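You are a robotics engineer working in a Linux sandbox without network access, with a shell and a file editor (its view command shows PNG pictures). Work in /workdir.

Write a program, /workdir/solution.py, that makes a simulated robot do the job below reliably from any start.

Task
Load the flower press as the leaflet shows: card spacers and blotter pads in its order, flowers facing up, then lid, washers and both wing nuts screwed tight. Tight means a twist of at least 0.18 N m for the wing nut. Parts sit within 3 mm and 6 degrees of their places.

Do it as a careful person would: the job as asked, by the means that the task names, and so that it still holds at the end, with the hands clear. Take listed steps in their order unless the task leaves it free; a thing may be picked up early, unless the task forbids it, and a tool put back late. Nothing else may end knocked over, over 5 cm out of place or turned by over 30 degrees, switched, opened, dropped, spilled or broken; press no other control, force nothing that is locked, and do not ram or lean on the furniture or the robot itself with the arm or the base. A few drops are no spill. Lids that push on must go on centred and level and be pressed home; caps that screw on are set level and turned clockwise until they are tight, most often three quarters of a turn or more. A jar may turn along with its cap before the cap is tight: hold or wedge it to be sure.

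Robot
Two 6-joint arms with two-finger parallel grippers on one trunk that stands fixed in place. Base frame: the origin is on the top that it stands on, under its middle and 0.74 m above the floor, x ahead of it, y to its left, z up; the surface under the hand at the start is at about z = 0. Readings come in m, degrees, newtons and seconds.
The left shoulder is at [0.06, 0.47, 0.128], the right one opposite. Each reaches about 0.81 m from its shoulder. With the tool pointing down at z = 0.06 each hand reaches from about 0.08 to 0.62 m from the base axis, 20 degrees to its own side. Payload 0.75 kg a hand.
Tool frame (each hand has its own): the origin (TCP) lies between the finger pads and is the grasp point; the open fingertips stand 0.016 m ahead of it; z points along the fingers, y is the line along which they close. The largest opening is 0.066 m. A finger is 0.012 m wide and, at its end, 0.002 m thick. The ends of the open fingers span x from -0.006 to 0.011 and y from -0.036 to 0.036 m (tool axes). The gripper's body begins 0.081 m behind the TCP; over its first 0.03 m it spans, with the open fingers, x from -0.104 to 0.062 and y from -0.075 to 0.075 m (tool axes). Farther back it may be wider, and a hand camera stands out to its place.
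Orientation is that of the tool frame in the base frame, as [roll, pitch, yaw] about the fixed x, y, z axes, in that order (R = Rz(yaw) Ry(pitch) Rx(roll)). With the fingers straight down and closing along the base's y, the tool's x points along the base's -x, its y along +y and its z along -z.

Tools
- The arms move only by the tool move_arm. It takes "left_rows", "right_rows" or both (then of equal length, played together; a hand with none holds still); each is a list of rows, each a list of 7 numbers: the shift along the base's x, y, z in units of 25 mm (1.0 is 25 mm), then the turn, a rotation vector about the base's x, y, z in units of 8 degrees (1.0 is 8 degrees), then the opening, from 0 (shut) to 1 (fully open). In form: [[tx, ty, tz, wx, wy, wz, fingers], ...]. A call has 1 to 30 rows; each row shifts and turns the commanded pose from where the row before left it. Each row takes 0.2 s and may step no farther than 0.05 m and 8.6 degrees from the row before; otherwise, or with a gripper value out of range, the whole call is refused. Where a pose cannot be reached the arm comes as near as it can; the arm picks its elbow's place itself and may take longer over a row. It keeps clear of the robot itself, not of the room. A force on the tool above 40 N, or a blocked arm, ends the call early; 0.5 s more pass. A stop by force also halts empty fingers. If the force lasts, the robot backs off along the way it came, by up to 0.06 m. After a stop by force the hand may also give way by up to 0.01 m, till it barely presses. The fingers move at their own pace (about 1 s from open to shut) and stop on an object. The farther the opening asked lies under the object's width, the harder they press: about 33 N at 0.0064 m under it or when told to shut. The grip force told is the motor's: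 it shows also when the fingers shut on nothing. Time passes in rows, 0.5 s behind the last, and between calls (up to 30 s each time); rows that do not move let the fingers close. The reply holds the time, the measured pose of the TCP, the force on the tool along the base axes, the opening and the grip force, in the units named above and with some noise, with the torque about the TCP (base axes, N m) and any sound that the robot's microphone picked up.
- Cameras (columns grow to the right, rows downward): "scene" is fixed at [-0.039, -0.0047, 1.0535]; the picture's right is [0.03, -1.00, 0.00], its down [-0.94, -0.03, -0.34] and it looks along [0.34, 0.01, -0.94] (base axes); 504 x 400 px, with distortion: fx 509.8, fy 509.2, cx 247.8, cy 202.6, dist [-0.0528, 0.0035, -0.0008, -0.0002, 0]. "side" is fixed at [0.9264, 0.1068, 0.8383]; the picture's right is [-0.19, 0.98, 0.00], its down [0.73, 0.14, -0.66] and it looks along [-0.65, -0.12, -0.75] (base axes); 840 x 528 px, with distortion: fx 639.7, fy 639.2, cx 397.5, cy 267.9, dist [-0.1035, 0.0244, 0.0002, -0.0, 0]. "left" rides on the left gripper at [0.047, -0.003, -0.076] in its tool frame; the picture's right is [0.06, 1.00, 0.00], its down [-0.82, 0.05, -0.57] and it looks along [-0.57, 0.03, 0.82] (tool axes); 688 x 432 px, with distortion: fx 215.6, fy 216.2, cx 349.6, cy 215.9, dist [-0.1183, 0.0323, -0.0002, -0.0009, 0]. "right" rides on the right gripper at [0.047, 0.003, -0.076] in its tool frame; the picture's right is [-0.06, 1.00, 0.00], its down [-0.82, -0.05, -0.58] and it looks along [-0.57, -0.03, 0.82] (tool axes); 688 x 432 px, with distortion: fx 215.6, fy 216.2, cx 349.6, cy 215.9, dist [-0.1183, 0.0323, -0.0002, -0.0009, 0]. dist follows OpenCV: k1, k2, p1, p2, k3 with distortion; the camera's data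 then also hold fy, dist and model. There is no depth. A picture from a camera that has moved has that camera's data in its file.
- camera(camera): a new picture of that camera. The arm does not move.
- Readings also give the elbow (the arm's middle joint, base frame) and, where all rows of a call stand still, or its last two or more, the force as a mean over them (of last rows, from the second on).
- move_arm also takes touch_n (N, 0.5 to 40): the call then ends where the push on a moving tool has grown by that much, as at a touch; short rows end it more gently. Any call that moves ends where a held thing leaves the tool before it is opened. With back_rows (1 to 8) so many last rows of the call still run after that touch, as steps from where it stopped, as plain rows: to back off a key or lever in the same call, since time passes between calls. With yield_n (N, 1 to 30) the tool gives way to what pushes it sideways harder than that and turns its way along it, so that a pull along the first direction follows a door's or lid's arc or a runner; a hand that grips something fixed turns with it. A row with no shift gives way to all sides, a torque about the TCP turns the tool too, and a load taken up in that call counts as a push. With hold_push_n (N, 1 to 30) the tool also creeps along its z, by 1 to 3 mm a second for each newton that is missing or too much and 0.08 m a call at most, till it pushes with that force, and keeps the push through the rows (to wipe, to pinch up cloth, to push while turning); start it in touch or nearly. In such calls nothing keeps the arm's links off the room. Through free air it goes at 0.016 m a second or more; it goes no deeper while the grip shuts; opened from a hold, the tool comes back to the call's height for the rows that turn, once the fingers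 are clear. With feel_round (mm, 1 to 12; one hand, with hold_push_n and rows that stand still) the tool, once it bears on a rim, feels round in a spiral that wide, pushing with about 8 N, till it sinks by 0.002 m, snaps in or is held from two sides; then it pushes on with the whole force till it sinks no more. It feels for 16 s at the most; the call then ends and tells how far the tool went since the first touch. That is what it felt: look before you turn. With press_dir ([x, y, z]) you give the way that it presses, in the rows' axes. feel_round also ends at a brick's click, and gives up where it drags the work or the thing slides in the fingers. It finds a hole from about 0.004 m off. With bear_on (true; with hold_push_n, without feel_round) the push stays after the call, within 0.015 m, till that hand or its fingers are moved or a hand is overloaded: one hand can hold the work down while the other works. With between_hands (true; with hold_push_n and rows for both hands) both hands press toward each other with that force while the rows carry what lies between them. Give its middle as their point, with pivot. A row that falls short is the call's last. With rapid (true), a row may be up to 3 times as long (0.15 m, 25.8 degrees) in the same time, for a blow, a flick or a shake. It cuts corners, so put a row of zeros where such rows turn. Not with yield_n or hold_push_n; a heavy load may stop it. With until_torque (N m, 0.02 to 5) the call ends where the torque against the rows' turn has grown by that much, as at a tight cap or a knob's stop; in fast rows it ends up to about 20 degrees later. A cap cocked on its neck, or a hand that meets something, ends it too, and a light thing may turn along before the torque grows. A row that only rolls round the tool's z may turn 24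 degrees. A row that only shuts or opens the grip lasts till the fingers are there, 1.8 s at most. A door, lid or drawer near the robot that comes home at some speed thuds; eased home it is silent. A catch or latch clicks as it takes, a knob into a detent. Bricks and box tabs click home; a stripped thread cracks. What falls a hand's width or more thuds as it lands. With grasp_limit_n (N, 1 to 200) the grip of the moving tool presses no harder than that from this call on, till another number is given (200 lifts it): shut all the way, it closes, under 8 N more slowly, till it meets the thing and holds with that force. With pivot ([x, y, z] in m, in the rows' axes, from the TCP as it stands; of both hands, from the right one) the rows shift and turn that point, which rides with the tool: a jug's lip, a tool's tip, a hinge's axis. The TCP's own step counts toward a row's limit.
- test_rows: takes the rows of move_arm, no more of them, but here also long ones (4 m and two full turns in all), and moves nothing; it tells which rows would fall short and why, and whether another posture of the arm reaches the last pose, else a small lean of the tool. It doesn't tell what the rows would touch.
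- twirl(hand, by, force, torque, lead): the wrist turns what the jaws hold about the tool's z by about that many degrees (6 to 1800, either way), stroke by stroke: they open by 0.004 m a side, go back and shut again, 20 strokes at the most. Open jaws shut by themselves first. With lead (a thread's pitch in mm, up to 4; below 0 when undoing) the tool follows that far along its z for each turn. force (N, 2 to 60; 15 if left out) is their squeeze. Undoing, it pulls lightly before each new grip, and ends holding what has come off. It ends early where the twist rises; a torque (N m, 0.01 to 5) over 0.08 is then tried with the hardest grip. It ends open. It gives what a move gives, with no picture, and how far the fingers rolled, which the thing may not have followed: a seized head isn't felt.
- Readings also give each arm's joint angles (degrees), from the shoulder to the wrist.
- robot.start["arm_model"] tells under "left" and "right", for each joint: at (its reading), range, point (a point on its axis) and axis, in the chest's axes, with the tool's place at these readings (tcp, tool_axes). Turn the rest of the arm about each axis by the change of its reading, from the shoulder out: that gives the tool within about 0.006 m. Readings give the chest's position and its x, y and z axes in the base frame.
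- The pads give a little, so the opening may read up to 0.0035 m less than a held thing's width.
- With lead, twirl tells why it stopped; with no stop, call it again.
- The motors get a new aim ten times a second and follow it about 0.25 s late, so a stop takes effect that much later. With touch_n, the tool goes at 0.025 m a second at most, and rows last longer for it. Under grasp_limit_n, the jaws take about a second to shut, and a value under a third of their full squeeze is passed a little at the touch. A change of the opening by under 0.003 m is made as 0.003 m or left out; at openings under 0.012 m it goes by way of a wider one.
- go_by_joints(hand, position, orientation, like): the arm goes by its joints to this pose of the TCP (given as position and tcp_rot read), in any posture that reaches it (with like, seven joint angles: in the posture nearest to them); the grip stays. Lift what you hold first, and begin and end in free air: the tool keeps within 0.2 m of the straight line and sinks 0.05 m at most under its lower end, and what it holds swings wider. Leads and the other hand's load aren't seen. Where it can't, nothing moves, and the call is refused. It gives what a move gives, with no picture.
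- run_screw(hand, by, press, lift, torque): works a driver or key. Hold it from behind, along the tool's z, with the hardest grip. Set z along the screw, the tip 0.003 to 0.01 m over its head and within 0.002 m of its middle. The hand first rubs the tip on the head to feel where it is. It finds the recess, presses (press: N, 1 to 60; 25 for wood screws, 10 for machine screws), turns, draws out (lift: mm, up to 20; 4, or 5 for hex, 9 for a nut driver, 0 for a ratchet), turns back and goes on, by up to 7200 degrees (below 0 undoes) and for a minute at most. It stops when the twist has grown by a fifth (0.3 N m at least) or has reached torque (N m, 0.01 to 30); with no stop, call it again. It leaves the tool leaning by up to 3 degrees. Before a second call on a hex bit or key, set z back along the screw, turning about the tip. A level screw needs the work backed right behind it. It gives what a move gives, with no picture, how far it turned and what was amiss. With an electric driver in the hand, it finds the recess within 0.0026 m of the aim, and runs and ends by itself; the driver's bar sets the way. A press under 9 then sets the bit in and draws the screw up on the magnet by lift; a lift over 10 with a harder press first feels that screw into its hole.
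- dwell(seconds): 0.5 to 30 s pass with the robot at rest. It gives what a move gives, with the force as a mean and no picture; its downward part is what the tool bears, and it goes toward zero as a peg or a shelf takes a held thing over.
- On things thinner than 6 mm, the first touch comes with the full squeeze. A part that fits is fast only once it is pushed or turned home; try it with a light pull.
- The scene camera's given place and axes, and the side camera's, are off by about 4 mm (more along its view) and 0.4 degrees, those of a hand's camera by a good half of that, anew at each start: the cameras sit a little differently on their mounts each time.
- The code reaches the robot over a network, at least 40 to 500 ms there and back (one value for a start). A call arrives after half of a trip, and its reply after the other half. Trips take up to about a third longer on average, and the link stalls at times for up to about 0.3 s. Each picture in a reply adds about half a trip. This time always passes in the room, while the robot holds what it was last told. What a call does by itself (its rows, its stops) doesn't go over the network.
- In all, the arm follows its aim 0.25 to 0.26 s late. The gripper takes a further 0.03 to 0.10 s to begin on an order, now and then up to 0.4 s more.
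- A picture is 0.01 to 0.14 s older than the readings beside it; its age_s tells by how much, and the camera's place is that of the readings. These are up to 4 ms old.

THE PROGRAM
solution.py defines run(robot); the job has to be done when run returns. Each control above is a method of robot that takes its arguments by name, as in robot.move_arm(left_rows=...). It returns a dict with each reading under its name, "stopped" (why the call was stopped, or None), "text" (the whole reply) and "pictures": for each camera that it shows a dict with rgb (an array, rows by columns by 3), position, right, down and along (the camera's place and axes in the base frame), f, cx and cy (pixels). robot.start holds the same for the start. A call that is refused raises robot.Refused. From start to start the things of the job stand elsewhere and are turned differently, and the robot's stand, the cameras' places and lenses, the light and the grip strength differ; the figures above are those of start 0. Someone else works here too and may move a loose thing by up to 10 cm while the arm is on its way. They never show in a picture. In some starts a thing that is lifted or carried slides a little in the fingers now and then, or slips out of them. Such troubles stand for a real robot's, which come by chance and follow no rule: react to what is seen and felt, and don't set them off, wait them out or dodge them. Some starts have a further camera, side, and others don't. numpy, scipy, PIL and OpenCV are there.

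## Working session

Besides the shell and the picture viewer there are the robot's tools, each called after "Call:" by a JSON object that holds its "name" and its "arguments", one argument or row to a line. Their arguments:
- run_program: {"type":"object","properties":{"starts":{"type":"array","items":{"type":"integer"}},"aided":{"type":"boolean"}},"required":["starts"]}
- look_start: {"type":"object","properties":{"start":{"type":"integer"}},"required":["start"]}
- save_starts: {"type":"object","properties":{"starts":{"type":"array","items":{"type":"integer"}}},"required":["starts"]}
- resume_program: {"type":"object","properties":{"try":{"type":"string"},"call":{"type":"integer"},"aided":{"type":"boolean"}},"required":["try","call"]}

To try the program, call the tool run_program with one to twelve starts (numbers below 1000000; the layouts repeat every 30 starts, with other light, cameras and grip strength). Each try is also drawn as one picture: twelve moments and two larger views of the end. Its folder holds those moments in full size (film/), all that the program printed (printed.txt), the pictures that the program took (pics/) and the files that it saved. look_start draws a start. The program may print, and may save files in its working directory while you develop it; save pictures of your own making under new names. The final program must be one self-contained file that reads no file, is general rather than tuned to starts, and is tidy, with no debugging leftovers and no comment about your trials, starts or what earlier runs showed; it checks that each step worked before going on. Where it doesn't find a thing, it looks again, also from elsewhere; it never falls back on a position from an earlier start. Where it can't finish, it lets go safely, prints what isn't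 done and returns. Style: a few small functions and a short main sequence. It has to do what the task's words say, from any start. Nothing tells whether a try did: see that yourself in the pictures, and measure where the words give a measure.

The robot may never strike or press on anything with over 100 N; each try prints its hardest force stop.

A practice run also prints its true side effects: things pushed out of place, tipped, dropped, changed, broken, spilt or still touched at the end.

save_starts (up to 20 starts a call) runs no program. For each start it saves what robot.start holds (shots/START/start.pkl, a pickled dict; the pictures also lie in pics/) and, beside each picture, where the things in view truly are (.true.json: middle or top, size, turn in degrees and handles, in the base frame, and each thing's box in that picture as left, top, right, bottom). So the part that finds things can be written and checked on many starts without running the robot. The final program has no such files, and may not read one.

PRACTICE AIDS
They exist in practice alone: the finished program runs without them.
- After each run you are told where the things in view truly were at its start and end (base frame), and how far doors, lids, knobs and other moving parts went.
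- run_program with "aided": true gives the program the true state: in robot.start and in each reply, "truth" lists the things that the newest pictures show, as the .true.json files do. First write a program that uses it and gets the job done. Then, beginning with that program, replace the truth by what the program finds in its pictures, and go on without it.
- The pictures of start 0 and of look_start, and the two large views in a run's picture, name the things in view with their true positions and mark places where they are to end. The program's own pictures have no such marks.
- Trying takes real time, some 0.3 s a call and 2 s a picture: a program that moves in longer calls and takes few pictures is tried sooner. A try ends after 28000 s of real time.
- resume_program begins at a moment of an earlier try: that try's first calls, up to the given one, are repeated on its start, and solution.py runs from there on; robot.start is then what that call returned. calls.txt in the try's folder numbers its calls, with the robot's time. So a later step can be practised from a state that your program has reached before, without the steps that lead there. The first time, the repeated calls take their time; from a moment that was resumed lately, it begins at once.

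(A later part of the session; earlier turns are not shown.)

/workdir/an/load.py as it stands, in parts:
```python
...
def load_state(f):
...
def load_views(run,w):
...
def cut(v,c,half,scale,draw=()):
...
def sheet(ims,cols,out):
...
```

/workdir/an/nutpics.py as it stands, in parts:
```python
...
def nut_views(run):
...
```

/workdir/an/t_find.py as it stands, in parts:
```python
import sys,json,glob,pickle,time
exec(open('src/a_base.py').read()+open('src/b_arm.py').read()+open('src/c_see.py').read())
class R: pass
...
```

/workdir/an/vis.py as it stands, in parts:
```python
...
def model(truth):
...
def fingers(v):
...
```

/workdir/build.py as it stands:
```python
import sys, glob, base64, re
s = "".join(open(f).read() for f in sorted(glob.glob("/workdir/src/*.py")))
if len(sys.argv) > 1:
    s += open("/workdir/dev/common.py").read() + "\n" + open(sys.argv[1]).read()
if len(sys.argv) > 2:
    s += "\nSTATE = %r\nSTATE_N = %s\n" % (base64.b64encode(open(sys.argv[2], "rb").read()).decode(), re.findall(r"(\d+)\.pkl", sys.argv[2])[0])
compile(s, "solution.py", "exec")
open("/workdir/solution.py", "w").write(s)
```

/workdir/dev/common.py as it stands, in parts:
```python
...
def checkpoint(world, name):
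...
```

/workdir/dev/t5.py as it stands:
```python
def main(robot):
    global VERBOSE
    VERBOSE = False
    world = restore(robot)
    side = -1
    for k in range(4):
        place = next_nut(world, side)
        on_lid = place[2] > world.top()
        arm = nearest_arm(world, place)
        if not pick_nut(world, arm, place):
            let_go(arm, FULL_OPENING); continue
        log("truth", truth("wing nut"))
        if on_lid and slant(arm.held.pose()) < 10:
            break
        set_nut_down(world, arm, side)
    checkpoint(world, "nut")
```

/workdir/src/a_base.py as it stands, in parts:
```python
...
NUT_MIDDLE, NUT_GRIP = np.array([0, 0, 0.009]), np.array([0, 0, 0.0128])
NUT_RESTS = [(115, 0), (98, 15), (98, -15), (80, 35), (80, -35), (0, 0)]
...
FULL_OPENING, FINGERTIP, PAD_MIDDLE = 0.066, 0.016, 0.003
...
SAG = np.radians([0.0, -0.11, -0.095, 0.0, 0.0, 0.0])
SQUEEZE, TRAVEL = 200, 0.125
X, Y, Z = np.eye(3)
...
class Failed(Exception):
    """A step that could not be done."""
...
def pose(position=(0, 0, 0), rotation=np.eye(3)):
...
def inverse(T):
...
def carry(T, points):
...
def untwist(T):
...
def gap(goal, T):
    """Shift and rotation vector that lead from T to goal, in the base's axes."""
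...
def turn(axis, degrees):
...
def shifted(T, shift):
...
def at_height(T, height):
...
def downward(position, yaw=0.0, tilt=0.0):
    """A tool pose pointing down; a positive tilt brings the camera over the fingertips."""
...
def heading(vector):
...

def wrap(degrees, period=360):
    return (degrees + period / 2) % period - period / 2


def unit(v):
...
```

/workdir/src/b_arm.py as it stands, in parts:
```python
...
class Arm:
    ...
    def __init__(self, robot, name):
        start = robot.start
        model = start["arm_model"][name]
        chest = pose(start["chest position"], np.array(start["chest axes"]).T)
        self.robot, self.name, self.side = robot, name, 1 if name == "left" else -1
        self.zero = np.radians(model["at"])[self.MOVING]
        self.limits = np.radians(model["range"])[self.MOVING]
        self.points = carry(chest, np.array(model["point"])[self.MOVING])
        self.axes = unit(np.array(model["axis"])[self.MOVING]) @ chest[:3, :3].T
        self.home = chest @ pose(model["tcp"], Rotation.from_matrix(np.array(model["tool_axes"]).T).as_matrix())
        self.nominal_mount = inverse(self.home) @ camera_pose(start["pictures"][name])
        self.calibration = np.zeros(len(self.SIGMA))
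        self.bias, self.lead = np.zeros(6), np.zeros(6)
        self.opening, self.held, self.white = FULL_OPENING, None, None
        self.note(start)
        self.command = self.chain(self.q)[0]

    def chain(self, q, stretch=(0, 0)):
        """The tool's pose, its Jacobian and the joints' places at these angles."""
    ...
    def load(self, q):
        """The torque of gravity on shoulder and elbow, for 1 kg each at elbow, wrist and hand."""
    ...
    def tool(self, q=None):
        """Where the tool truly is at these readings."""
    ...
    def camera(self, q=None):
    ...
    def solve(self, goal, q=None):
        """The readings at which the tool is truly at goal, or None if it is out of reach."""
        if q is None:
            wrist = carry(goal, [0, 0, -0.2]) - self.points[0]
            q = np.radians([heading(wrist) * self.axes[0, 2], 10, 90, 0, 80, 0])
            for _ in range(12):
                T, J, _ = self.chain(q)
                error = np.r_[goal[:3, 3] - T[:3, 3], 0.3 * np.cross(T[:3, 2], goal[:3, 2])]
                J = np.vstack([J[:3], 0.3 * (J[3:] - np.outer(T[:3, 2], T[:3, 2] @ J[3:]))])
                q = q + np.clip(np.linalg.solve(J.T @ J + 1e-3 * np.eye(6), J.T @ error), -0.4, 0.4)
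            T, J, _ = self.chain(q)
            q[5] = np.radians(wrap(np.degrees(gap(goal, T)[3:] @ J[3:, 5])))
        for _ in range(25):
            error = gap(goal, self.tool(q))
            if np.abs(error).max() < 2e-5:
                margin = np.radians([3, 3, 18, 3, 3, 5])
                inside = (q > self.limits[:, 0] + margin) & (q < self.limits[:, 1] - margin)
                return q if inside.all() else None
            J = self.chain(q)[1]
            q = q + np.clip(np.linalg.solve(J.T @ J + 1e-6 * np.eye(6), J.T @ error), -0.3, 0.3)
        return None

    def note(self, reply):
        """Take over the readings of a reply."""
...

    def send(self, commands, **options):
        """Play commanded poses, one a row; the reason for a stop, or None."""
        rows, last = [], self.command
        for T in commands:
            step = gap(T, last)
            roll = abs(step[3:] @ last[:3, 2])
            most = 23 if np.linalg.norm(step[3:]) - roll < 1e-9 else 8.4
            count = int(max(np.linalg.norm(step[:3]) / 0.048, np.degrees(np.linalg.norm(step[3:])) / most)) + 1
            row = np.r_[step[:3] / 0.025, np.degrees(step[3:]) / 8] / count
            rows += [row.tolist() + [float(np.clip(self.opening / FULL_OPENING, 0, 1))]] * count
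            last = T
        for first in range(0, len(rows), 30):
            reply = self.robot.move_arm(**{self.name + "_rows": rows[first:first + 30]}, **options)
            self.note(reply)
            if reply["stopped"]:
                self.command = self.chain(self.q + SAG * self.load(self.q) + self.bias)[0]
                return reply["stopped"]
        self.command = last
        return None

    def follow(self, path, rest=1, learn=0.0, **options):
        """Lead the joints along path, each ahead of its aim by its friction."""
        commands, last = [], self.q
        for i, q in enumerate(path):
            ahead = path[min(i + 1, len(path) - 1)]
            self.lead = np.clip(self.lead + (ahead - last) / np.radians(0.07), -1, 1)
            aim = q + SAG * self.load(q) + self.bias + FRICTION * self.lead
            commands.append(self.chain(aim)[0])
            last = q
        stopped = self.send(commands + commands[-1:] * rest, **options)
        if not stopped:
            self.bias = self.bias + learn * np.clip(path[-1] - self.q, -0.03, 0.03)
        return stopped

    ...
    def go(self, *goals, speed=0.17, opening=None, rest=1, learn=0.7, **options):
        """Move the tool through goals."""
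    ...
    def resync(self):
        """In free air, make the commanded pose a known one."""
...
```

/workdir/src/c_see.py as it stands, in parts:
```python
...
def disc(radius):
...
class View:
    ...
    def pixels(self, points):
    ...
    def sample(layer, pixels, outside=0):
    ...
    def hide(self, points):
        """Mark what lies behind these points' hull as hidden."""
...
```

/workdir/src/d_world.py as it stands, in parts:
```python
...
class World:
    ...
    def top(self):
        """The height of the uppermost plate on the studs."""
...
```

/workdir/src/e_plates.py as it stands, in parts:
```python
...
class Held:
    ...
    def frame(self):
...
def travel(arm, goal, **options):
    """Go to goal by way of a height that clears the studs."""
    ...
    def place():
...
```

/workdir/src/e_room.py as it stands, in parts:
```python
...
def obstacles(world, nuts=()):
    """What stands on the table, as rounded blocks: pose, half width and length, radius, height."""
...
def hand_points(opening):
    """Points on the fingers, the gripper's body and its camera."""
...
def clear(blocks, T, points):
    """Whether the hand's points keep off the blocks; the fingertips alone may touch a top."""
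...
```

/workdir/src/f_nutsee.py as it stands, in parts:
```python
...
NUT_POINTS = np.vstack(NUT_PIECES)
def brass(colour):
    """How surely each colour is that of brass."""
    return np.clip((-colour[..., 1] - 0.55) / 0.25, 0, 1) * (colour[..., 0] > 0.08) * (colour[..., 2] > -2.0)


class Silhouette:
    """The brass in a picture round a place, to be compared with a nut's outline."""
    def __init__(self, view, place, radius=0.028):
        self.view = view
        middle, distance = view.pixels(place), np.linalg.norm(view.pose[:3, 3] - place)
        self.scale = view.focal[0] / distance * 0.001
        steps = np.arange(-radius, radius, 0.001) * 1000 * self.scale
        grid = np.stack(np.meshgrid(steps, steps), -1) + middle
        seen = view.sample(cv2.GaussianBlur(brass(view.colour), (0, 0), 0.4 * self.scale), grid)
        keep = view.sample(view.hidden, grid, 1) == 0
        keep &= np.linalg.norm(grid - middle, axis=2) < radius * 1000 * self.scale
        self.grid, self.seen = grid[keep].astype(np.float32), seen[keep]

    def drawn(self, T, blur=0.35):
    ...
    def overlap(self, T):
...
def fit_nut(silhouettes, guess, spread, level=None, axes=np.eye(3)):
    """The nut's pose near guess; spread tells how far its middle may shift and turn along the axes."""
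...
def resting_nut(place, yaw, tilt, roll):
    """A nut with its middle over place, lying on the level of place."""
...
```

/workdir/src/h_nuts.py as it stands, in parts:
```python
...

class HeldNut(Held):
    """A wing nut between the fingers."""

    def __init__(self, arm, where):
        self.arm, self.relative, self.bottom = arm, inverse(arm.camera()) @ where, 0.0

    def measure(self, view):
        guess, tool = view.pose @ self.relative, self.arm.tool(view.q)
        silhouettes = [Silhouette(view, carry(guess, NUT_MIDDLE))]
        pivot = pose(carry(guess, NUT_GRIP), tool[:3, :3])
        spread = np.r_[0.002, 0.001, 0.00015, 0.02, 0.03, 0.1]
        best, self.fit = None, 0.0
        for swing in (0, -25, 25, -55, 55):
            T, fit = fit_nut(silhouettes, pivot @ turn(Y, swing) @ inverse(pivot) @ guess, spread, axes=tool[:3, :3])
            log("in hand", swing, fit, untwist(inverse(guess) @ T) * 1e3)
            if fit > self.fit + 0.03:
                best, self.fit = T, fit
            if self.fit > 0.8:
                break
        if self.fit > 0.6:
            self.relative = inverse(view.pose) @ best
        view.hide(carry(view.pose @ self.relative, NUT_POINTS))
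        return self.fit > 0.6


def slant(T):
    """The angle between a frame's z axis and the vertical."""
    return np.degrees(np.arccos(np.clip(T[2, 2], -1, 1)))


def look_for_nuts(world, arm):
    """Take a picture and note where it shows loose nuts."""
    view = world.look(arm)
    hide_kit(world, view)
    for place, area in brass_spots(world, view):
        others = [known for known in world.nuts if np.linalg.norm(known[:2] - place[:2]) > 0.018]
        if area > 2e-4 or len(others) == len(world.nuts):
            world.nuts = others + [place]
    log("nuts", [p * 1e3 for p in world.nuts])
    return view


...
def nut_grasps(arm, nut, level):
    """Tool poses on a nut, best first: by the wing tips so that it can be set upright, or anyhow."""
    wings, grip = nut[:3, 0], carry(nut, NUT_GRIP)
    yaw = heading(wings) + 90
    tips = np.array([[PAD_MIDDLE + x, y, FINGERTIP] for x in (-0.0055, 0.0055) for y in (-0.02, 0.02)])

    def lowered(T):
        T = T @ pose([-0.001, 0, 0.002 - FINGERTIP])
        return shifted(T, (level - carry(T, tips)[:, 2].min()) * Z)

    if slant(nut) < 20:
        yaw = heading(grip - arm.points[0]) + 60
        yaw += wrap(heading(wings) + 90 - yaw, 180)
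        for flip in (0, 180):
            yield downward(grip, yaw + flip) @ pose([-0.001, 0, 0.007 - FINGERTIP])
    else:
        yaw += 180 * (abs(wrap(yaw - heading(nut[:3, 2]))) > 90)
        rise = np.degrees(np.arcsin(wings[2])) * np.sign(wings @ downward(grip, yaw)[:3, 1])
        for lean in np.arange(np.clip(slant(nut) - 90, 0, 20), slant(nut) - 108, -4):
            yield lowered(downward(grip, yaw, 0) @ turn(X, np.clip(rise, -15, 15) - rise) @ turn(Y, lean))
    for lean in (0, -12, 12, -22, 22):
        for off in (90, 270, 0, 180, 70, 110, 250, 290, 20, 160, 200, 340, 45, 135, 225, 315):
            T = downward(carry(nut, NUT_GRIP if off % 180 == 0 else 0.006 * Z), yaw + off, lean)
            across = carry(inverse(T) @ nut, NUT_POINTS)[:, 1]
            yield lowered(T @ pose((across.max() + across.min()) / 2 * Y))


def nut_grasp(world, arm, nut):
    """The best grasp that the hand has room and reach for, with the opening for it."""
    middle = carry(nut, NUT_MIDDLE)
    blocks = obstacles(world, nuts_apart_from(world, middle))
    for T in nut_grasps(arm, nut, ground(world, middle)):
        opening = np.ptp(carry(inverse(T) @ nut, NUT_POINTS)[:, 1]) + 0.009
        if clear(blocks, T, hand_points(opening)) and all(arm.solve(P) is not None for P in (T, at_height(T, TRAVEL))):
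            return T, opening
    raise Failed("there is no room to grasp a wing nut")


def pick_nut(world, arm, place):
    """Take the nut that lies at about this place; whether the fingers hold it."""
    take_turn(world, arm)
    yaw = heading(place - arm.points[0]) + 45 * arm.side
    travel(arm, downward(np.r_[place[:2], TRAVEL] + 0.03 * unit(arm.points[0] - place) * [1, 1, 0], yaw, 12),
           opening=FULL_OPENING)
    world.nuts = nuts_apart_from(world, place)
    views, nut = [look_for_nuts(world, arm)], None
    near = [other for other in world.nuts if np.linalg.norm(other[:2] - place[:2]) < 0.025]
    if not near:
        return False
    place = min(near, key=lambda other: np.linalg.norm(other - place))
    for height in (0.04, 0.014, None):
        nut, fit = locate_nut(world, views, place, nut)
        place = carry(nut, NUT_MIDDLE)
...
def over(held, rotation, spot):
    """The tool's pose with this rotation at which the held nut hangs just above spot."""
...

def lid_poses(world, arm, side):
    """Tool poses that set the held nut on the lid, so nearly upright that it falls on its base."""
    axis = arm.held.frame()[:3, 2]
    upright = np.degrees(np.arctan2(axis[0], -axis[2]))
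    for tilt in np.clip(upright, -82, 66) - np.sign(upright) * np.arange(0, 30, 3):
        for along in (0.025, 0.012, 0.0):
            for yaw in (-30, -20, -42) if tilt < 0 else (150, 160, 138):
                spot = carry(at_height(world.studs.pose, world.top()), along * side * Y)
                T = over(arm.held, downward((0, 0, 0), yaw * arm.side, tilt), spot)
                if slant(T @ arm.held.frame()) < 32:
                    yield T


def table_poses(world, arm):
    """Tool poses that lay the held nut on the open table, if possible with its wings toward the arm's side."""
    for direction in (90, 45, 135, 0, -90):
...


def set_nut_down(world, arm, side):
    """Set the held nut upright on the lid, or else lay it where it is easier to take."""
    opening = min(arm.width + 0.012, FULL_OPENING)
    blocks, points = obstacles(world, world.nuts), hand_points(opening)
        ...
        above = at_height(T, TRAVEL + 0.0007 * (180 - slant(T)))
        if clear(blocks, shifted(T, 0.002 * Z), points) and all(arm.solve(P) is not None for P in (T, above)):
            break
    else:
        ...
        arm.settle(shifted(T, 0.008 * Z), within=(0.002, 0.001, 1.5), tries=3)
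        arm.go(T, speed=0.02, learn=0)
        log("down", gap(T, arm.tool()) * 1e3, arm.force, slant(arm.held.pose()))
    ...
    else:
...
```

View /workdir/v/a.png

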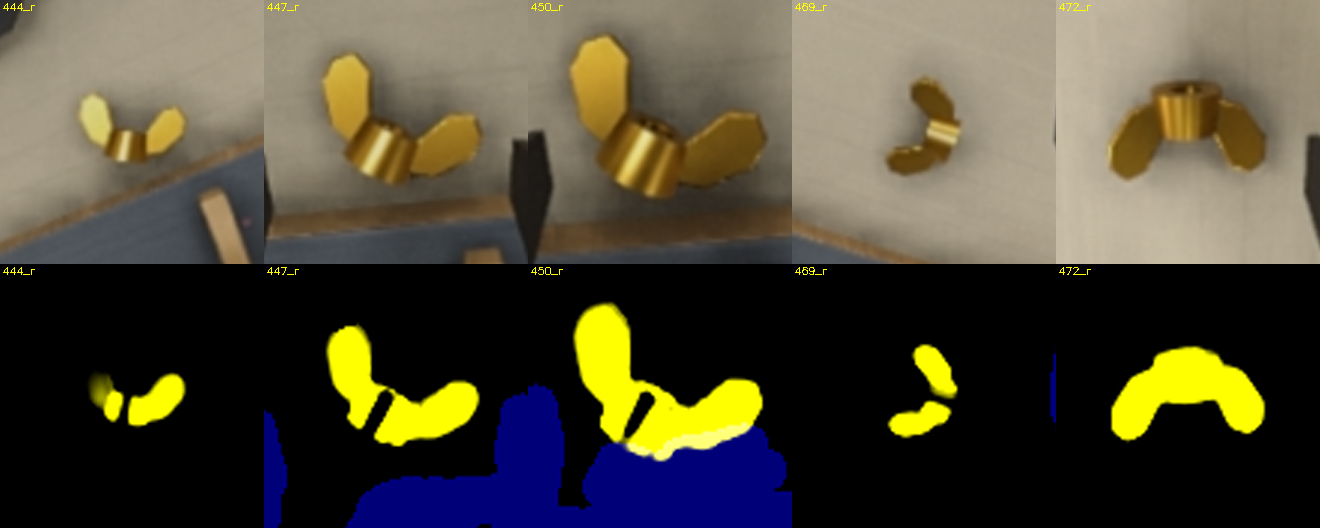

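```bash
cd /workdir; cat > an/brass.py <<'E'
__name__='x'
exec(open('/workdir/an/nutpics.py').read())
groups={}
for run in ('runs/012_start0','runs/012_start5','runs/012_start14','runs/012_start21','runs/012_start28'):
    for w,v,t,c in nut_views(run):
        groups.setdefault((run,t['yaw'],t['tilt']),[]).append((v,c))
run='runs/014_start2'
w=load_state(glob.glob(run+'/state_nut*')[0])
for v in load_views(run,w):
    if v.n in (394,397,400,418,421,424):
        groups.setdefault((run,v.n<410),[]).append((v,np.array([.2045,-.4047,.006]) if v.n<410 else np.array([.1786,-.2004,.006])))
I,O=[],[]
data=[]
for k,g in groups.items():
    if len(g)<3: continue
    c=g[0][1]; S=[Silhouette(v,c) for v,_ in g]; lev=.012*(c[2]>.014)
    cand=sorted([(-np.mean([s.overlap(T) for s in S]),i,T) for i,T in enumerate(resting_nut(np.r_[c[:2],lev],y,ti,r) for y in range(0,360,20) for ti,r in NUT_RESTS)])
    T,o=max((fit_nut(S,T,np.r_[[.004]*3,[.3]*3]) for _,_,T in cand[:3]),key=lambda a:a[1])
    print(k,'%.2f'%o,np.array([s.overlap(T) for s in S]),'tilt %.0f roll %.0f low %.1f'%(slant(T),np.degrees(np.arcsin(T[2,0])),(carry(T,NUT_POINTS)[:,2].min()-lev)*1e3))
    if o>.65:
        for s in S:
            d=s.drawn(T,.8); col=s.view.sample(s.view.colour,s.grid[None])[0]
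            I.append(col[d>.8]); O.append(col[d<.02])
        data.append((k,[(v.colour,v.hidden,v.pose,v.focal,v.middle,v.distortion) for v,_ in g],T))
I,O=np.vstack(I),np.vstack(O)
im=np.zeros((600,1200,3),np.uint8)
for D,ch in ((O,2),(I,0)):
    H=np.histogram2d(-D[:,1],D[:,0],[300,300],[[-.5,2.5],[-.5,1]])[0]; im[:,:600,ch]=cv2.resize(np.clip(np.log1p(H)*70,0,255),(600,600),interpolation=0)
    H=np.histogram2d(-D[:,1],D[:,2],[300,300],[[-.5,2.5],[-2,1]])[0]; im[:,600:,ch]=cv2.resize(np.clip(np.log1p(H)*70,0,255),(600,600),interpolation=0)
im[::50,::4,1]=200; im[::4,::100,1]=200
Image.fromarray(im[:450]).save('v/a.png')
E
time python3 an/brass.py
```

```text
('runs/012_start0', -90.0, 115) 0.90 [0.92 0.9  0.9  0.9 ] tilt 122 roll 2 low -2.6
('runs/012_start0', 159.0, 98) 0.90 [0.89 0.91 0.9  0.91 0.88 0.93 0.92 0.88 0.9 ] tilt 95 roll -13 low -0.5
('runs/012_start5', 14.0, 82) 0.85 [0.84 0.86 0.72 0.81 0.87 0.89 0.89 0.82 0.93] tilt 83 roll 28 low -0.3
('runs/012_start5', 111.0, 115) 0.93 [0.95 0.93 0.92 0.9 ] tilt 119 roll -0 low -2.0
('runs/012_start14', 77.0, 115) 0.91 [0.94 0.91 0.91 0.89] tilt 119 roll 1 low -1.2
('runs/012_start14', -66.0, 115) 0.76 [0.3  0.9  0.91 0.91] tilt 114 roll -2 low -1.0
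('runs/012_start21', 153.0, 78) 0.81 [0.81 0.9  0.69 0.86] tilt 81 roll -32 low -1.4
('runs/012_start21', 76.0, 115) 0.87 [0.91 0.87 0.86 0.86 0.9  0.92 0.88 0.79 0.86] tilt 118 roll 1 low -0.6
('runs/012_start28', -120.0, 98) 0.89 [0.88 0.92 0.91 0.84 0.88 0.91 0.87 0.9  0.89] tilt 95 roll -0 low -0.2
('runs/012_start28', -110.0, 98) 0.42 [0.39 0.67 0.64 0.78 0.54 0.14 0.24 0.16 0.23] tilt 125 roll 30 low -10.5
('runs/014_start2', True) 0.79 [0.66 0.85 0.85] tilt 105 roll -13 low -5.5
('runs/014_start2', False) 0.86 [0.75 0.9  0.93] tilt 99 roll -16 low -0.6
real	0m37.657s
user	0m56.364s
sys	0m1.007s
```

View /workdir/v/a.png

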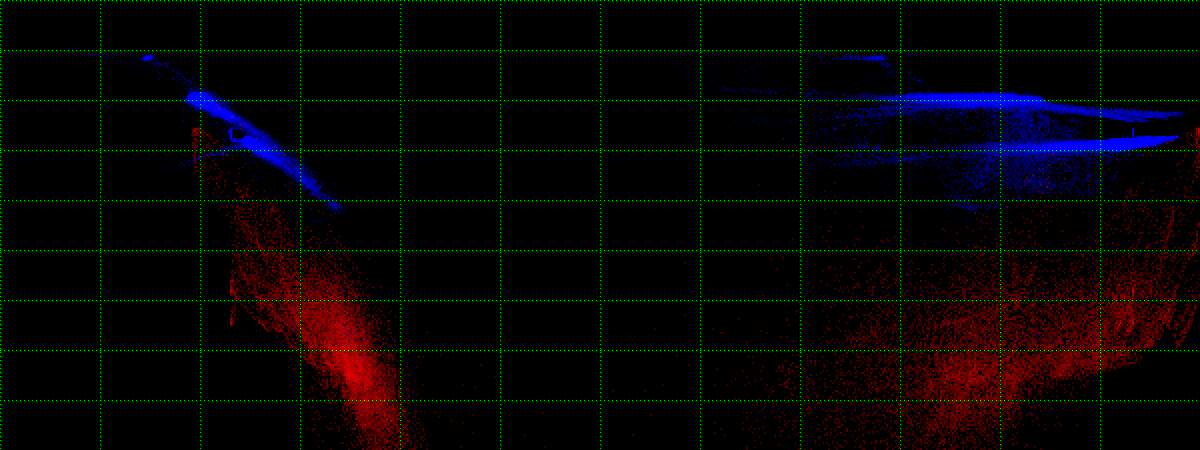

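```bash
cd /workdir; cat > sub.py <<'E'
def sub(f,a,b):
    f='/workdir/'+f; s=open(f).read(); assert s.count(a)>=1,(f,a); open(f,'w').write(s.replace(a,b,1))
def between(f,a,b,new):
    f='/workdir/'+f; s=open(f).read(); i=s.index(a); j=s.index(b,i) if b else len(s); open(f,'w').write(s[:i]+new+s[j:])
E
python3 - <<'E'
from sub import *
sub('src/f_nutsee.py','np.clip((-colour[..., 1] - 0.55) / 0.25, 0, 1) * (colour[..., 0] > 0.08) * (colour[..., 2] > -2.0)',
 'np.clip((-colour[..., 1] - 1.2 * colour[..., 0] - 0.28) / 0.2, 0, 1) * (colour[..., 0] > -0.06)')
sub('src/f_nutsee.py','''        keep = view.sample(view.hidden''','''        seen = cv2.morphologyEx(seen, cv2.MORPH_CLOSE, disc(1))
        keep = view.sample(view.hidden''')
sub('src/a_base.py','SQUEEZE, TRAVEL','''JOINT_ROOM = np.radians([(-62, 75.5), (-100, 67), (20, 158), (-172, 172), (15, 123), (-170, 170)])
SQUEEZE, TRAVEL''')
sub('src/b_arm.py','''        self.limits = np.radians(model["range"])[self.MOVING]
''','')
sub('src/b_arm.py','''            T, J, _ = self.chain(q)
            q[5] = np.radians(wrap(np.degrees(gap(goal, T)[3:] @ J[3:, 5])))
''','''            if q[4] < 0:
                q[3:5] = q[3] + np.pi, -q[4]
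            T, J, _ = self.chain(q)
            q[3], q[5] = wrap(q[3], 2 * np.pi), gap(goal, T)[3:] @ J[3:, 5]
''')
sub('src/b_arm.py','''                margin = np.radians([3, 3, 18, 3, 3, 5])
                inside = (q > self.limits[:, 0] + margin) & (q < self.limits[:, 1] - margin)
                return q if inside.all() else None
''','''                return q if np.all((JOINT_ROOM[:, 0] < q) & (q < JOINT_ROOM[:, 1])) else None
''')
between('src/b_arm.py','    def send(','    def follow(','''    def rows(self, commands):
        """The rows of move_arm that lead through these commanded poses."""
        rows = []
        for last, T in zip([self.command, *commands], commands):
            step = gap(T, last)
            only_roll = np.linalg.norm(step[3:]) - abs(step[3:] @ last[:3, 2]) < 1e-9
            count = int(max(np.linalg.norm(step[:3]) / 0.048,
                            np.degrees(np.linalg.norm(step[3:])) / (23 if only_roll else 8.4))) + 1
            row = np.r_[step[:3] / 0.025, np.degrees(step[3:]) / 8] / count
            rows += [row.tolist() + [float(np.clip(self.opening / FULL_OPENING, 0, 1))]] * count
        return rows

    def send(self, commands, **options):
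        """Play commanded poses; the reason for a stop, or None."""
        rows = self.rows(commands)
        for first in range(0, len(rows), 30):
            reply = self.robot.move_arm(**{self.name + "_rows": rows[first:first + 30]}, **options)
            self.note(reply)
            if "out of reach" in reply["text"]:
                self.resync()
                raise Failed(f"the {self.name} arm has no room to move there")
            if reply["stopped"]:
                self.command = self.chain(self.q + SAG * self.load(self.q) + self.bias)[0]
                return reply["stopped"]
        self.command = commands[-1]
        return None

    def reaches(self, *goals):
        """Whether the tool can go through goals; where the elbow is folded, the robot is asked."""
        stops = [self.solve(T) for T in goals]
        if any(q is None for q in stops):
            return False
        if max(q[2] for q in stops) < np.radians(145):
            return True
        stops = [self.q] + [q + np.radians([0, 0, 1.5, 0, 0, 0]) for q in stops]
        path = [self.chain(q)[0] for a, b in zip(stops, stops[1:]) for q in np.linspace(a, b, 30 // len(goals))[1:]]
        steps = [gap(T, last) for last, T in zip([self.command, *path], path)]
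        rows = [np.r_[step[:3] / 0.025, np.degrees(step[3:]) / 8, 0.7].tolist() for step in steps]
        return "short" not in self.robot.test_rows(**{self.name + "_rows": rows})["text"]

''')
between('src/h_nuts.py','class HeldNut','def look_for_nuts','''class HeldNut(Held):
    """A wing nut between the fingers."""

    def __init__(self, arm, where):
        self.arm, self.relative, self.bottom = arm, inverse(arm.camera()) @ where, 0.0

    def measure(self, view):
        guess, axes = view.pose @ self.relative, self.arm.tool(view.q)[:3, :3]
        seen = [Silhouette(view, carry(guess, NUT_MIDDLE))]
        best, fit = fit_nut(seen, guess, np.r_[0.002, 0.001, 0.00015, 0.02, 0.03, 0.1], axes=axes)
        log("in hand", fit, untwist(pose(guess[:3, 3], axes) @ inverse(pose(guess[:3, 3], axes))) [:0], gap(best, guess) * 1e3)
        if fit < 0.8:
            pivot = pose(carry(guess, NUT_GRIP), axes)
            guesses = [pivot @ turn(Y, swing) @ turn(Z, spin) @ inverse(pivot) @ guess
                       for swing in range(-100, 101, 20) for spin in range(-45, 46, 15)]
            for T in sorted(guesses, key=lambda T: -seen[0].overlap(T))[:3]:
                other, other_fit = fit_nut(seen, T, np.r_[0.004, 0.002, 0.001, 0.2, 0.2, 0.2], axes=axes)
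                log("in hand, wider", other_fit, gap(other, guess) * 1e3)
                if other_fit > fit + 0.04:
                    best, fit = other, other_fit
        if fit > 0.65:
            self.relative = inverse(view.pose) @ best
        view.hide(carry(view.pose @ self.relative, NUT_POINTS))
        return fit > 0.65


'''.replace('untwist(pose(guess[:3, 3], axes) @ inverse(pose(guess[:3, 3], axes))) [:0], ',''))
sub('src/a_base.py','def wrap(','''def slant(T):
    """The angle between a frame's z axis and the vertical."""
    return np.degrees(np.arccos(np.clip(T[2, 2], -1, 1)))


def wrap(''')
between('src/h_nuts.py','    for lean in (0, -12','def nut_grasp(','''    for off, lean, toward in ROUGH_GRASPS:
        T = turn(carry(turn(Z, yaw + off + toward), Y), lean) @ downward((0, 0, 0), yaw + off)
        T[:3, 3] = carry(nut, NUT_GRIP if off % 180 == 0 else 0.006 * Z)
        across = carry(inverse(T) @ nut, NUT_POINTS)[:, 1]
        yield lowered(T @ pose((across.max() + across.min()) / 2 * Y))


''')
sub('src/h_nuts.py','class HeldNut','''def roughness(off, lean, toward):
    """How unsure a grasp is that is turned off the wing tips and leans toward a side of the hand."""
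    return (abs(wrap(off, 90)) / 18 + 0.3 * (off % 180 == 0) + lean / 10
            + lean * abs(np.sin(np.radians(toward))) / 3)


ROUGH_GRASPS = sorted(((quarter + off, lean, toward) for quarter in range(0, 360, 90) for off in (0, -20, 20, 45)
                       for lean in (0, 8, 15, 22, 30) for toward in (0, 180, 30, 150, -30, -150)[:6 if lean else 1]),
                      key=lambda grasp: roughness(*grasp))


class HeldNut''')
sub('src/h_nuts.py','all(arm.solve(P) is not None for P in (T, at_height(T, TRAVEL)))','arm.reaches(at_height(T, TRAVEL), T)')
sub('src/h_nuts.py','all(arm.solve(P) is not None for P in (T, above))','arm.reaches(above, T)')
sub('src/h_nuts.py','''    yaw = heading(place - arm.points[0]) + 45 * arm.side
    travel(arm, downward(np.r_[place[:2], TRAVEL] + 0.03 * unit(arm.points[0] - place) * [1, 1, 0], yaw, 12),
           opening=FULL_OPENING)
''','''    travel(arm, lookout_on(arm, place), opening=FULL_OPENING)
''')
sub('src/h_nuts.py','def pick_nut(','''def lookout_on(arm, place):
    """A pose from which the hand's camera looks down on place."""
    away = unit((np.array([0.33, 0.25 * arm.side, 0]) - place) * [1, 1, 0])
    for distance, tilt in ((0.0, 10), (0.03, 16), (0.06, 22), (0.09, 22)):
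        for yaw in (0, 50, -50):
            T = downward(np.r_[place[:2], TRAVEL + 0.005] + distance * away, heading(away) + yaw, tilt)
            q = arm.solve(T)
            if q is not None and q[2] < np.radians(140):
                return T
    raise Failed(f"the {arm.name} hand cannot look at {place.round(3)}")


def pick_nut(''')
between('src/h_nuts.py','        for along in (0.025','                T = over','''        for along in (0.025, 0.01, -0.01, 0.04):
            for yaw in np.array([45, 35, 70, 80, 90, 105]) + 180 * (tilt > 0):
                spot = carry(at_height(world.studs.pose, world.top()), along * arm.side * Y)
''')
sub('src/h_nuts.py','downward((0, 0, 0), yaw * arm.side, tilt)','downward((0, 0, 0), -yaw * arm.side, tilt)')
E
python3 build.py dev/t5.py runs/013_start2/state_washers_387.pkl
cat > an/tipped.py <<'E'
__name__='x'
exec(open('/workdir/an/load.py').read())
log=lambda *a:None
w=load_state('runs/013_start2/state_washers_387.pkl'); w.nuts=[]
for bx in (.28,.33):
  for by in (-.055,-.005,.045):
    w.stack[0].pose=pose([bx,by,.026]); w.studs.pose=pose([bx,by,.085])
    for arm in w.arms[1:]:
      for fast in ([],[arm.side],[-arm.side]):
        w.fastened=fast; out=[]
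        for c0 in (-4,4):
          arm.calibration[:]=0; arm.calibration[0]=np.radians(c0)
          N=resting_nut(np.array([.2,-.2,0]),0,115,0)
          T=next(nut_grasps(arm,N,0)); arm.q=arm.solve(T); arm.held=HeldNut(arm,N)
          blocks,points=obstacles(w),hand_points(.044); r='-'
          for P in lid_poses(w,arm,-1):
            above=at_height(P,TRAVEL+.0007*(180-slant(P)))
            if clear(blocks,shifted(P,.002*Z),points) and all(arm.solve(Q) is not None for Q in (P,above)):
                r='res %.0f yaw %.0f along %.0f %s'%(slant(P@arm.held.frame()),heading(P[:3,2]),((P@arm.held.frame())[1,3]-by)*1e3,np.degrees(arm.solve(P)).round()); break
          out.append(r)
        print(bx,by,fast,' | '.join(out))
E
python3 an/tipped.py
```

```text
0.28 -0.055 [] res 13 yaw 80 along -42 [  46.   17.  143.  139.   66. -167.] | res 13 yaw 80 along -42 [  38.   17.  143.  139.   66. -167.]
0.28 -0.055 [-1] res 13 yaw 90 along -42 [  41.   19.  137.  122.   69. -160.] | res 13 yaw 90 along -42 [  33.   19.  137.  122.   69. -160.]
0.28 -0.055 [1] res 13 yaw 80 along -42 [  46.   17.  143.  139.   66. -167.] | res 13 yaw 80 along -42 [  38.   17.  143.  139.   66. -167.]
0.28 -0.005 [] res 13 yaw 80 along -42 [  54.   20.  135.  145.   61. -166.] | res 13 yaw 80 along -42 [  46.   20.  135.  145.   61. -166.]
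0.28 -0.005 [-1] res 13 yaw 90 along -42 [  48.   22.  130.  128.   64. -158.] | res 13 yaw 90 along -42 [  40.   22.  130.  128.   64. -158.]
0.28 -0.005 [1] res 13 yaw 80 along -42 [  54.   20.  135.  145.   61. -166.] | res 13 yaw 80 along -42 [  46.   20.  135.  145.   61. -166.]
0.28 0.045 [] res 13 yaw 80 along -42 [  60.   24.  126.  150.   55. -166.] | res 13 yaw 80 along -42 [  52.   24.  126.  150.   55. -166.]
0.28 0.045 [-1] res 13 yaw 90 along -42 [  54.   26.  122.  132.   59. -157.] | res 13 yaw 90 along -42 [  46.   26.  122.  132.   59. -157.]
0.28 0.045 [1] res 13 yaw 80 along -42 [  60.   24.  126.  150.   55. -166.] | res 13 yaw 80 along -42 [  52.   24.  126.  150.   55. -166.]
0.33 -0.055 [] res 13 yaw 70 along -42 [  46.   18.  139.  148.   62. -168.] | res 13 yaw 70 along -42 [  38.   18.  139.  148.   62. -168.]
0.33 -0.055 [-1] res 13 yaw 90 along -42 [  35.   23.  128.  115.   68. -154.] | res 13 yaw 90 along -42 [  27.   23.  128.  115.   68. -154.]
0.33 -0.055 [1] res 13 yaw 70 along -42 [  46.   18.  139.  148.   62. -168.] | res 13 yaw 70 along -42 [  38.   18.  139.  148.   62. -168.]
0.33 -0.005 [] res 13 yaw 70 along -42 [  53.   22.  132.  155.   57. -169.] | res 13 yaw 70 along -42 [  45.   22.  132.  155.   57. -169.]
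0.33 -0.005 [-1] res 13 yaw 90 along -42 [  43.   26.  122.  120.   64. -152.] | res 13 yaw 90 along -42 [  35.   26.  122.  120.   64. -152.]
0.33 -0.005 [1] res 13 yaw 70 along -42 [  53.   22.  132.  155.   57. -169.] | res 13 yaw 70 along -42 [  45.   22.  132.  155.   57. -169.]
0.33 0.045 [] res 13 yaw 70 along -42 [  59.   26.  123.  160.   52. -170.] | res 13 yaw 70 along -42 [  51.   26.  123.  160.   52. -170.]
0.33 0.045 [-1] res 13 yaw 90 along -42 [  48.   30.  114.  124.   58. -150.] | res 13 yaw 90 along -42 [  40.   30.  114.  124.   58. -150.]
0.33 0.045 [1] res 13 yaw 70 along -42 [  59.   26.  123.  160.   52. -170.] | res 13 yaw 70 along -42 [  51.   26.  123.  160.   52. -170.]
```

```bash
cd /workdir; python3 - <<'E'
from sub import *
sub('src/h_nuts.py','np.clip(upright, -82, 66)','np.clip(upright, -76, 66)')
sub('src/h_nuts.py','(0.025, 0.01, -0.01, 0.04)','(0.01, 0.0, 0.025, 0.04)')
sub('src/h_nuts.py','[45, 35, 70, 80, 90, 105]','[40, 30, 50, 75, 90, 105]')
E
python3 build.py dev/t5.py runs/013_start2/state_washers_387.pkl;python3 an/tipped.py
```

```text
0.28 -0.055 [] res 19 yaw 90 along -13 [  46.   17.  133.  121.   57. -153.] | res 19 yaw 90 along -13 [  38.   17.  133.  121.   57. -153.]
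0.28 -0.055 [-1] res 19 yaw 90 along -28 [  44.   16.  135.  120.   59. -154.] | res 19 yaw 90 along -28 [  36.   16.  135.  120.   59. -154.]
0.28 -0.055 [1] res 19 yaw 90 along -13 [  46.   17.  133.  121.   57. -153.] | res 19 yaw 90 along -13 [  38.   17.  133.  121.   57. -153.]
0.28 -0.005 [] res 19 yaw 90 along -13 [  53.   21.  125.  126.   52. -152.] | res 19 yaw 90 along -13 [  45.   21.  125.  126.   52. -152.]
0.28 -0.005 [-1] res 19 yaw 90 along -28 [  51.   20.  127.  125.   54. -152.] | res 19 yaw 90 along -28 [  43.   20.  127.  125.   54. -152.]
0.28 -0.005 [1] res 19 yaw 90 along -13 [  53.   21.  125.  126.   52. -152.] | res 19 yaw 90 along -13 [  45.   21.  125.  126.   52. -152.]
0.28 0.045 [] res 19 yaw 90 along -13 [  58.   26.  116.  128.   47. -150.] | res 19 yaw 90 along -13 [  50.   26.  116.  128.   47. -150.]
0.28 0.045 [-1] res 19 yaw 90 along -28 [  56.   24.  118.  128.   49. -150.] | res 19 yaw 90 along -28 [  48.   24.  118.  128.   49. -150.]
0.28 0.045 [1] res 19 yaw 90 along -13 [  58.   26.  116.  128.   47. -150.] | res 19 yaw 90 along -13 [  50.   26.  116.  128.   47. -150.]
0.33 -0.055 [] res 19 yaw 90 along -13 [  40.   21.  124.  113.   58. -147.] | res 19 yaw 30 along -11 [  69.   19.  128. -125.   54.  153.]
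0.33 -0.055 [-1] res 19 yaw 90 along -28 [  38.   20.  126.  112.   60. -148.] | res 19 yaw 90 along -28 [  30.   20.  126.  112.   60. -148.]
0.33 -0.055 [1] res 19 yaw 90 along -13 [  40.   21.  124.  113.   58. -147.] | res 19 yaw 30 along -11 [  69.   19.  128. -125.   54.  153.]
0.33 -0.005 [] res 19 yaw 90 along -13 [  47.   25.  117.  117.   53. -145.] | res 19 yaw 30 along -11 [  71.   25.  117. -119.   52.  146.]
0.33 -0.005 [-1] res 19 yaw 90 along -28 [  45.   24.  119.  116.   55. -146.] | res 19 yaw 90 along -28 [  37.   24.  119.  116.   55. -146.]
0.33 -0.005 [1] res 19 yaw 90 along -13 [  47.   25.  117.  117.   53. -145.] | res 19 yaw 30 along -11 [  71.   25.  117. -119.   52.  146.]
0.33 0.045 [] res 19 yaw 90 along -13 [  52.   30.  108.  119.   48. -142.] | res 19 yaw 30 along -11 [  73.   31.  105. -113.   51.  139.]
0.33 0.045 [-1] res 19 yaw 90 along -28 [  51.   28.  111.  119.   50. -143.] | res 19 yaw 90 along -28 [  43.   28.  111.  119.   50. -143.]
0.33 0.045 [1] res 19 yaw 90 along -13 [  52.   30.  108.  119.   48. -142.] | res 19 yaw 30 along -11 [  73.   31.  105. -113.   51.  139.]
```

```bash
cd /workdir; python3 - <<'E'
from sub import *
between('src/h_nuts.py','def lid_poses','def table_poses','''def lid_poses(world, arm, side):
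    """Tool poses that set the held nut on the lid, so nearly upright that it falls on its base."""
    axis = arm.held.frame()[:3, 2]
    upright = np.degrees(np.arctan2(axis[0], -axis[2]))
    places = np.array([0.03, 0.0]) * side if abs(upright) < 30 else np.array([0.025, 0.01, -0.025]) * arm.side
    for tilt in np.clip(upright, -76, 66) - np.sign(upright) * np.arange(0, 15, 4):
        for along in places:
            for yaw in np.array([90, 40, 30, 50, 105]) + 180 * (tilt > 0):
                spot = carry(at_height(world.studs.pose, world.top()), along * Y)
                T = over(arm.held, downward((0, 0, 0), -yaw * arm.side, tilt), spot)
                if slant(T @ arm.held.frame()) < 32:
                    yield T


''')
sub('src/h_nuts.py','hand_points(opening)\n    for T in [*lid','np.r_[hand_points(opening), hand_points(arm.width)]\n    for T in [*lid')
sub('src/h_nuts.py','arm.go(T, speed=0.02, learn=0)','arm.go(shifted(T, -0.002 * Z), speed=0.02, learn=0)')
sub('dev/t5.py','''        set_nut_down(world, arm, side)
''','''        set_nut_down(world, arm, side)
        checkpoint(world, "down")
''')
E
python3 build.py dev/t5.py runs/013_start2/state_washers_387.pkl
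```

```text
(no output)
```

Call:
{"name": "resume_program", "arguments": {
  "try": "013_start2",
  "call": 387,
  "aided": true
}}

```text
start 2: the program ran to its end; ended at 817 s after 81 calls; force stops 0; side effects: fp nut0 is still touched; picture: runs/016_start2/film.png
truly, at the start (base frame, m): card spacer middle [0.342, 0.235, 0.022], turned -90.0 degrees; blotter pad middle [0.419, -0.345, 0.022], turned -90.0 degrees; card spacer middle [0.265, -0.345, 0.022], turned -90.0 degrees; blotter pad middle [0.265, 0.235, 0.022], turned -90.0 degrees; card spacer middle [0.496, 0.235, 0.022], turned -90.0 degrees; blotter pad middle [0.42, -0.055, 0.022], turned -90.0 degrees; card spacer middle [0.342, -0.345, 0.022], turned -90.0 degrees; blotter pad middle [0.419, 0.235, 0.022], turned -90.0 degrees; card spacer middle [0.496, -0.345, 0.022], turned -90.0 degrees; press lid middle [0.498, -0.055, 0.025], turned -90.0 degrees; nylon washer middle [0.41, 0.092, 0.022], turned -90.0 degrees; nylon washer middle [0.41, -0.202, 0.022], turned -90.0 degrees; wing nut middle [0.285, -0.086, 0.017], turned 96.0 degrees; wing nut middle [0.206, -0.405, 0.006], turned -121.0 degrees; press base middle [0.33, -0.055, 0.049], turned -90.0 degrees; flower press board middle [0.38, -0.055, 0.01], turned -90.0 degrees
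truly, at the end (base frame, m): card spacer middle [0.331, -0.057, 0.059], turned -91.0 degrees; blotter pad middle [0.331, -0.055, 0.032], turned -91.0 degrees; card spacer middle [0.33, -0.055, 0.028], turned -91.0 degrees; blotter pad middle [0.33, -0.056, 0.04], turned -90.0 degrees; card spacer middle [0.331, -0.055, 0.044], turned -91.0 degrees; blotter pad middle [0.331, -0.056, 0.047], turned -91.0 degrees; card spacer middle [0.33, -0.055, 0.036], turned -91.0 degrees; blotter pad middle [0.331, -0.057, 0.055], turned -91.0 degrees; card spacer middle [0.33, -0.055, 0.051], turned -91.0 degrees; press lid middle [0.331, -0.057, 0.066], turned -91.0 degrees; nylon washer middle [0.331, 0.014, 0.073], turned -90.0 degrees; nylon washer middle [0.33, -0.125, 0.073], turned -87.0 degrees; wing nut middle [0.328, -0.086, 0.109], turned -166.0 degrees; wing nut middle [0.205, -0.406, 0.006], turned -121.0 degrees; press base middle [0.33, -0.056, 0.049], turned -90.0 degrees; flower press board middle [0.38, -0.055, 0.01], turned -90.0 degrees
```

```bash
cd /workdir; grep -v "nuts \[" runs/016_start2/log.txt | cut -c1-330; ls runs/016_start2; ls runs/016_start2/pics | grep png | tail -30 | tr '\n' ' '
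```

```text
[394 641] nut [ 206.72 -401.04   10.73] tilt 60.86 axis 153.3 roll 35.13 fit 0.5909
[400 654] nut [283.   -85.16  21.01] tilt 109.6 axis 16.87 roll 20.84 fit 0.78
[400 654] grasp yaw -170.9 lean 22 opening 0.04173
[404 668] nut [283.67 -85.22  16.64] tilt 113.6 axis 8.488 roll 0.5175 fit 0.7904
[404 668] grasp yaw -171.7 lean 22 opening 0.04262
[407 672] nut [283.63 -85.21  16.7 ] tilt 113.5 axis 8.4 roll 0.7542 fit 0.8035
[407 672] grasp yaw -171.9 lean 22 opening 0.04263
[411 680] gripped nut 0.0328 [-0.85  0.52 -0.27 -2.34  3.13 -4.66] [-0.9 -2.4  6.7]
[414 683] in hand 0.9103 [ -1.35   0.26  -0.86  27.52 -39.28 -51.37]
[414 683] truth [{'name': 'wing nut', 'centre': [0.284, -0.088, 0.114], 'size': [0.034, 0.015, 0.019], 'yaw': 96.0, 'tilt': 114, 'foot_top_z': [0.104, 0.125]}, {'name': 'wing nut', 'centre': [0.205, -0.406, 0.006], 'size': [0.034, 0.015, 0.019], 'yaw': -121.0, 'tilt': 98, 'foot_top_z': [-0.006, 0.018]}]
[414 683] set down [ 177.82 -200.      0.  ] lean 22.08 nut 111.1 [ 72.59  16.02 115.46 -10.76  69.06 -14.74]
[417 692] in hand 0.9111 [  0.03   0.18  -0.33 -30.28  -2.3    3.63]
[419 697] down [0.4  1.04 1.8  2.67 0.11 1.66] [ 1.  -0.1  5.2] 109.3
[424 709] nut [ 181.11 -198.16   10.88] tilt 58.73 axis -90.24 roll -36.64 fit 0.6185
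[424 709] grasp yaw -117.1 lean 21.64 opening 0.04265
[427 716] nut [ 180.88 -198.91   13.59] tilt 61.01 axis -50.15 roll -58.66 fit 0.634
[427 716] grasp yaw -25.64 lean 0 opening 0.02397
[430 726] nut [ 176.55 -200.05    6.36] tilt 95.39 axis -87.24 roll 13.02 fit 0.7941
[430 726] grasp yaw -88.49 lean 5.387 opening 0.04228
[438 744] gripped nut 0.0324 [-0.01 -0.33 -0.55 -3.78  0.06  0.04] [-2.4 -3.5 13.8]
[441 748] in hand 0.9106 [-0.05  0.09  0.12 17.75 -3.32  9.68]
[441 748] truth [{'name': 'wing nut', 'centre': [0.178, -0.201, 0.114], 'size': [0.034, 0.015, 0.019], 'yaw': 2.0, 'tilt': 98, 'foot_top_z': [0.102, 0.126]}, {'name': 'wing nut', 'centre': [0.205, -0.406, 0.006], 'size': [0.034, 0.015, 0.019], 'yaw': -121.0, 'tilt': 98, 'foot_top_z': [-0.006, 0.018]}]
[441 748] set down [327.25 -80.04  71.2 ] lean 76 nut 14.9 [  35.89   20.42  126.19  110.16   58.3  -146.93]
[445 762] in hand 0.8473 [  0.03  -0.17   0.14 -26.66 -11.47   4.74]
[448 769] down [-0.2  -0.27  0.47 -1.79 -3.73  2.51] [-0.1 -1.4  2.6] 16.37
[454 786] nut [328.74 -83.34  80.66] tilt 3.775 axis 94.73 roll -0.5821 fit 0.7123
[454 786] grasp yaw -256.4 lean 8.538e-07 opening 0.0426
[458 800] nut [328.37 -82.91  81.26] tilt 4.261 axis 141.9 roll 2.567 fit 0.6886
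[458 800] grasp yaw -255.1 lean 0 opening 0.04269
[461 805] nut [328.36 -82.73  81.43] tilt 3.729 axis 117.2 roll 0.7964 fit 0.6939
[461 805] grasp yaw -255.1 lean 1.207e-06 opening 0.0426
[465 813] gripped nut 0.0328 [ 0.58 -0.5  -0.04 -2.11 -1.7  -1.82] [0.9 0.1 5.6]
[468 816] in hand 0.7342 [ -0.54   0.35  -0.03  49.82  11.22 -29.89]
[468 816] in hand, wider 0.7391 [ -0.63   0.67  -0.21  84.94  -2.88 -47.49]
[468 816] in hand, wider 0.7377 [ -0.62   0.65  -0.19  88.17 -17.4  -59.83]
[468 816] in hand, wider 0.7396 [ -0.65   0.67  -0.23  82.77   6.61 -38.76]
[468 816] truth [{'name': 'wing nut', 'centre': [0.328, -0.086, 0.109], 'size': [0.034, 0.015, 0.019], 'yaw': -166.0, 'tilt': 1, 'foot_top_z': [0.099, 0.119]}, {'name': 'wing nut', 'centre': [0.205, -0.406, 0.006], 'size': [0.034, 0.015, 0.019], 'yaw': -121.0, 'tilt': 98, 'foot_top_z': [-0.006, 0.018]}]
calls.pkl
calls.txt
film
film.png
log.txt
pics
printed.txt
solution.py
state_down_421.pkl
state_down_450.pkl
state_nut_468.pkl
437_left.png 441_right.png 444_right.png 450_right.png 455_right.png 458_right.png 465_right.png 468_right.png 476_right.png 479_right.png 482_right.png 494_right.png 498_right.png 508_right.png 512_right.png 515_right.png 522_right.png 
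```

```bash
cd /workdir; cat > an/nutfit.py <<'E'
__name__='x'
exec(open('/workdir/an/load.py').read())
run='runs/016_start2'
w=load_state(glob.glob(run+'/state_nut*')[0])
vs=list(load_views(run,w))
ims=[];ims2=[]
C={394:[.2045,-.4047,.006],424:[.1766,-.2,.006],427:[.1766,-.2,.006],454:[.3284,-.083,.081],458:[.3284,-.083,.081],461:[.3284,-.083,.081]}
for v in vs:
    if v.n in C or v.n==468:
        c=np.array(C[v.n]) if v.n in C else carry(v.pose@w.arms[1].held.relative,NUT_MIDDLE)
        ims.append(cut(v,v.pixels(c),44,2))
        v.image=np.dstack([brass(v.colour)*255,brass(v.colour)*255,v.hidden*120]); ims2.append(cut(v,v.pixels(c),44,2))
sheet(ims+ims2,7,'v/a.png')
E
python3 an/nutfit.py
```

```text
(no output)
```

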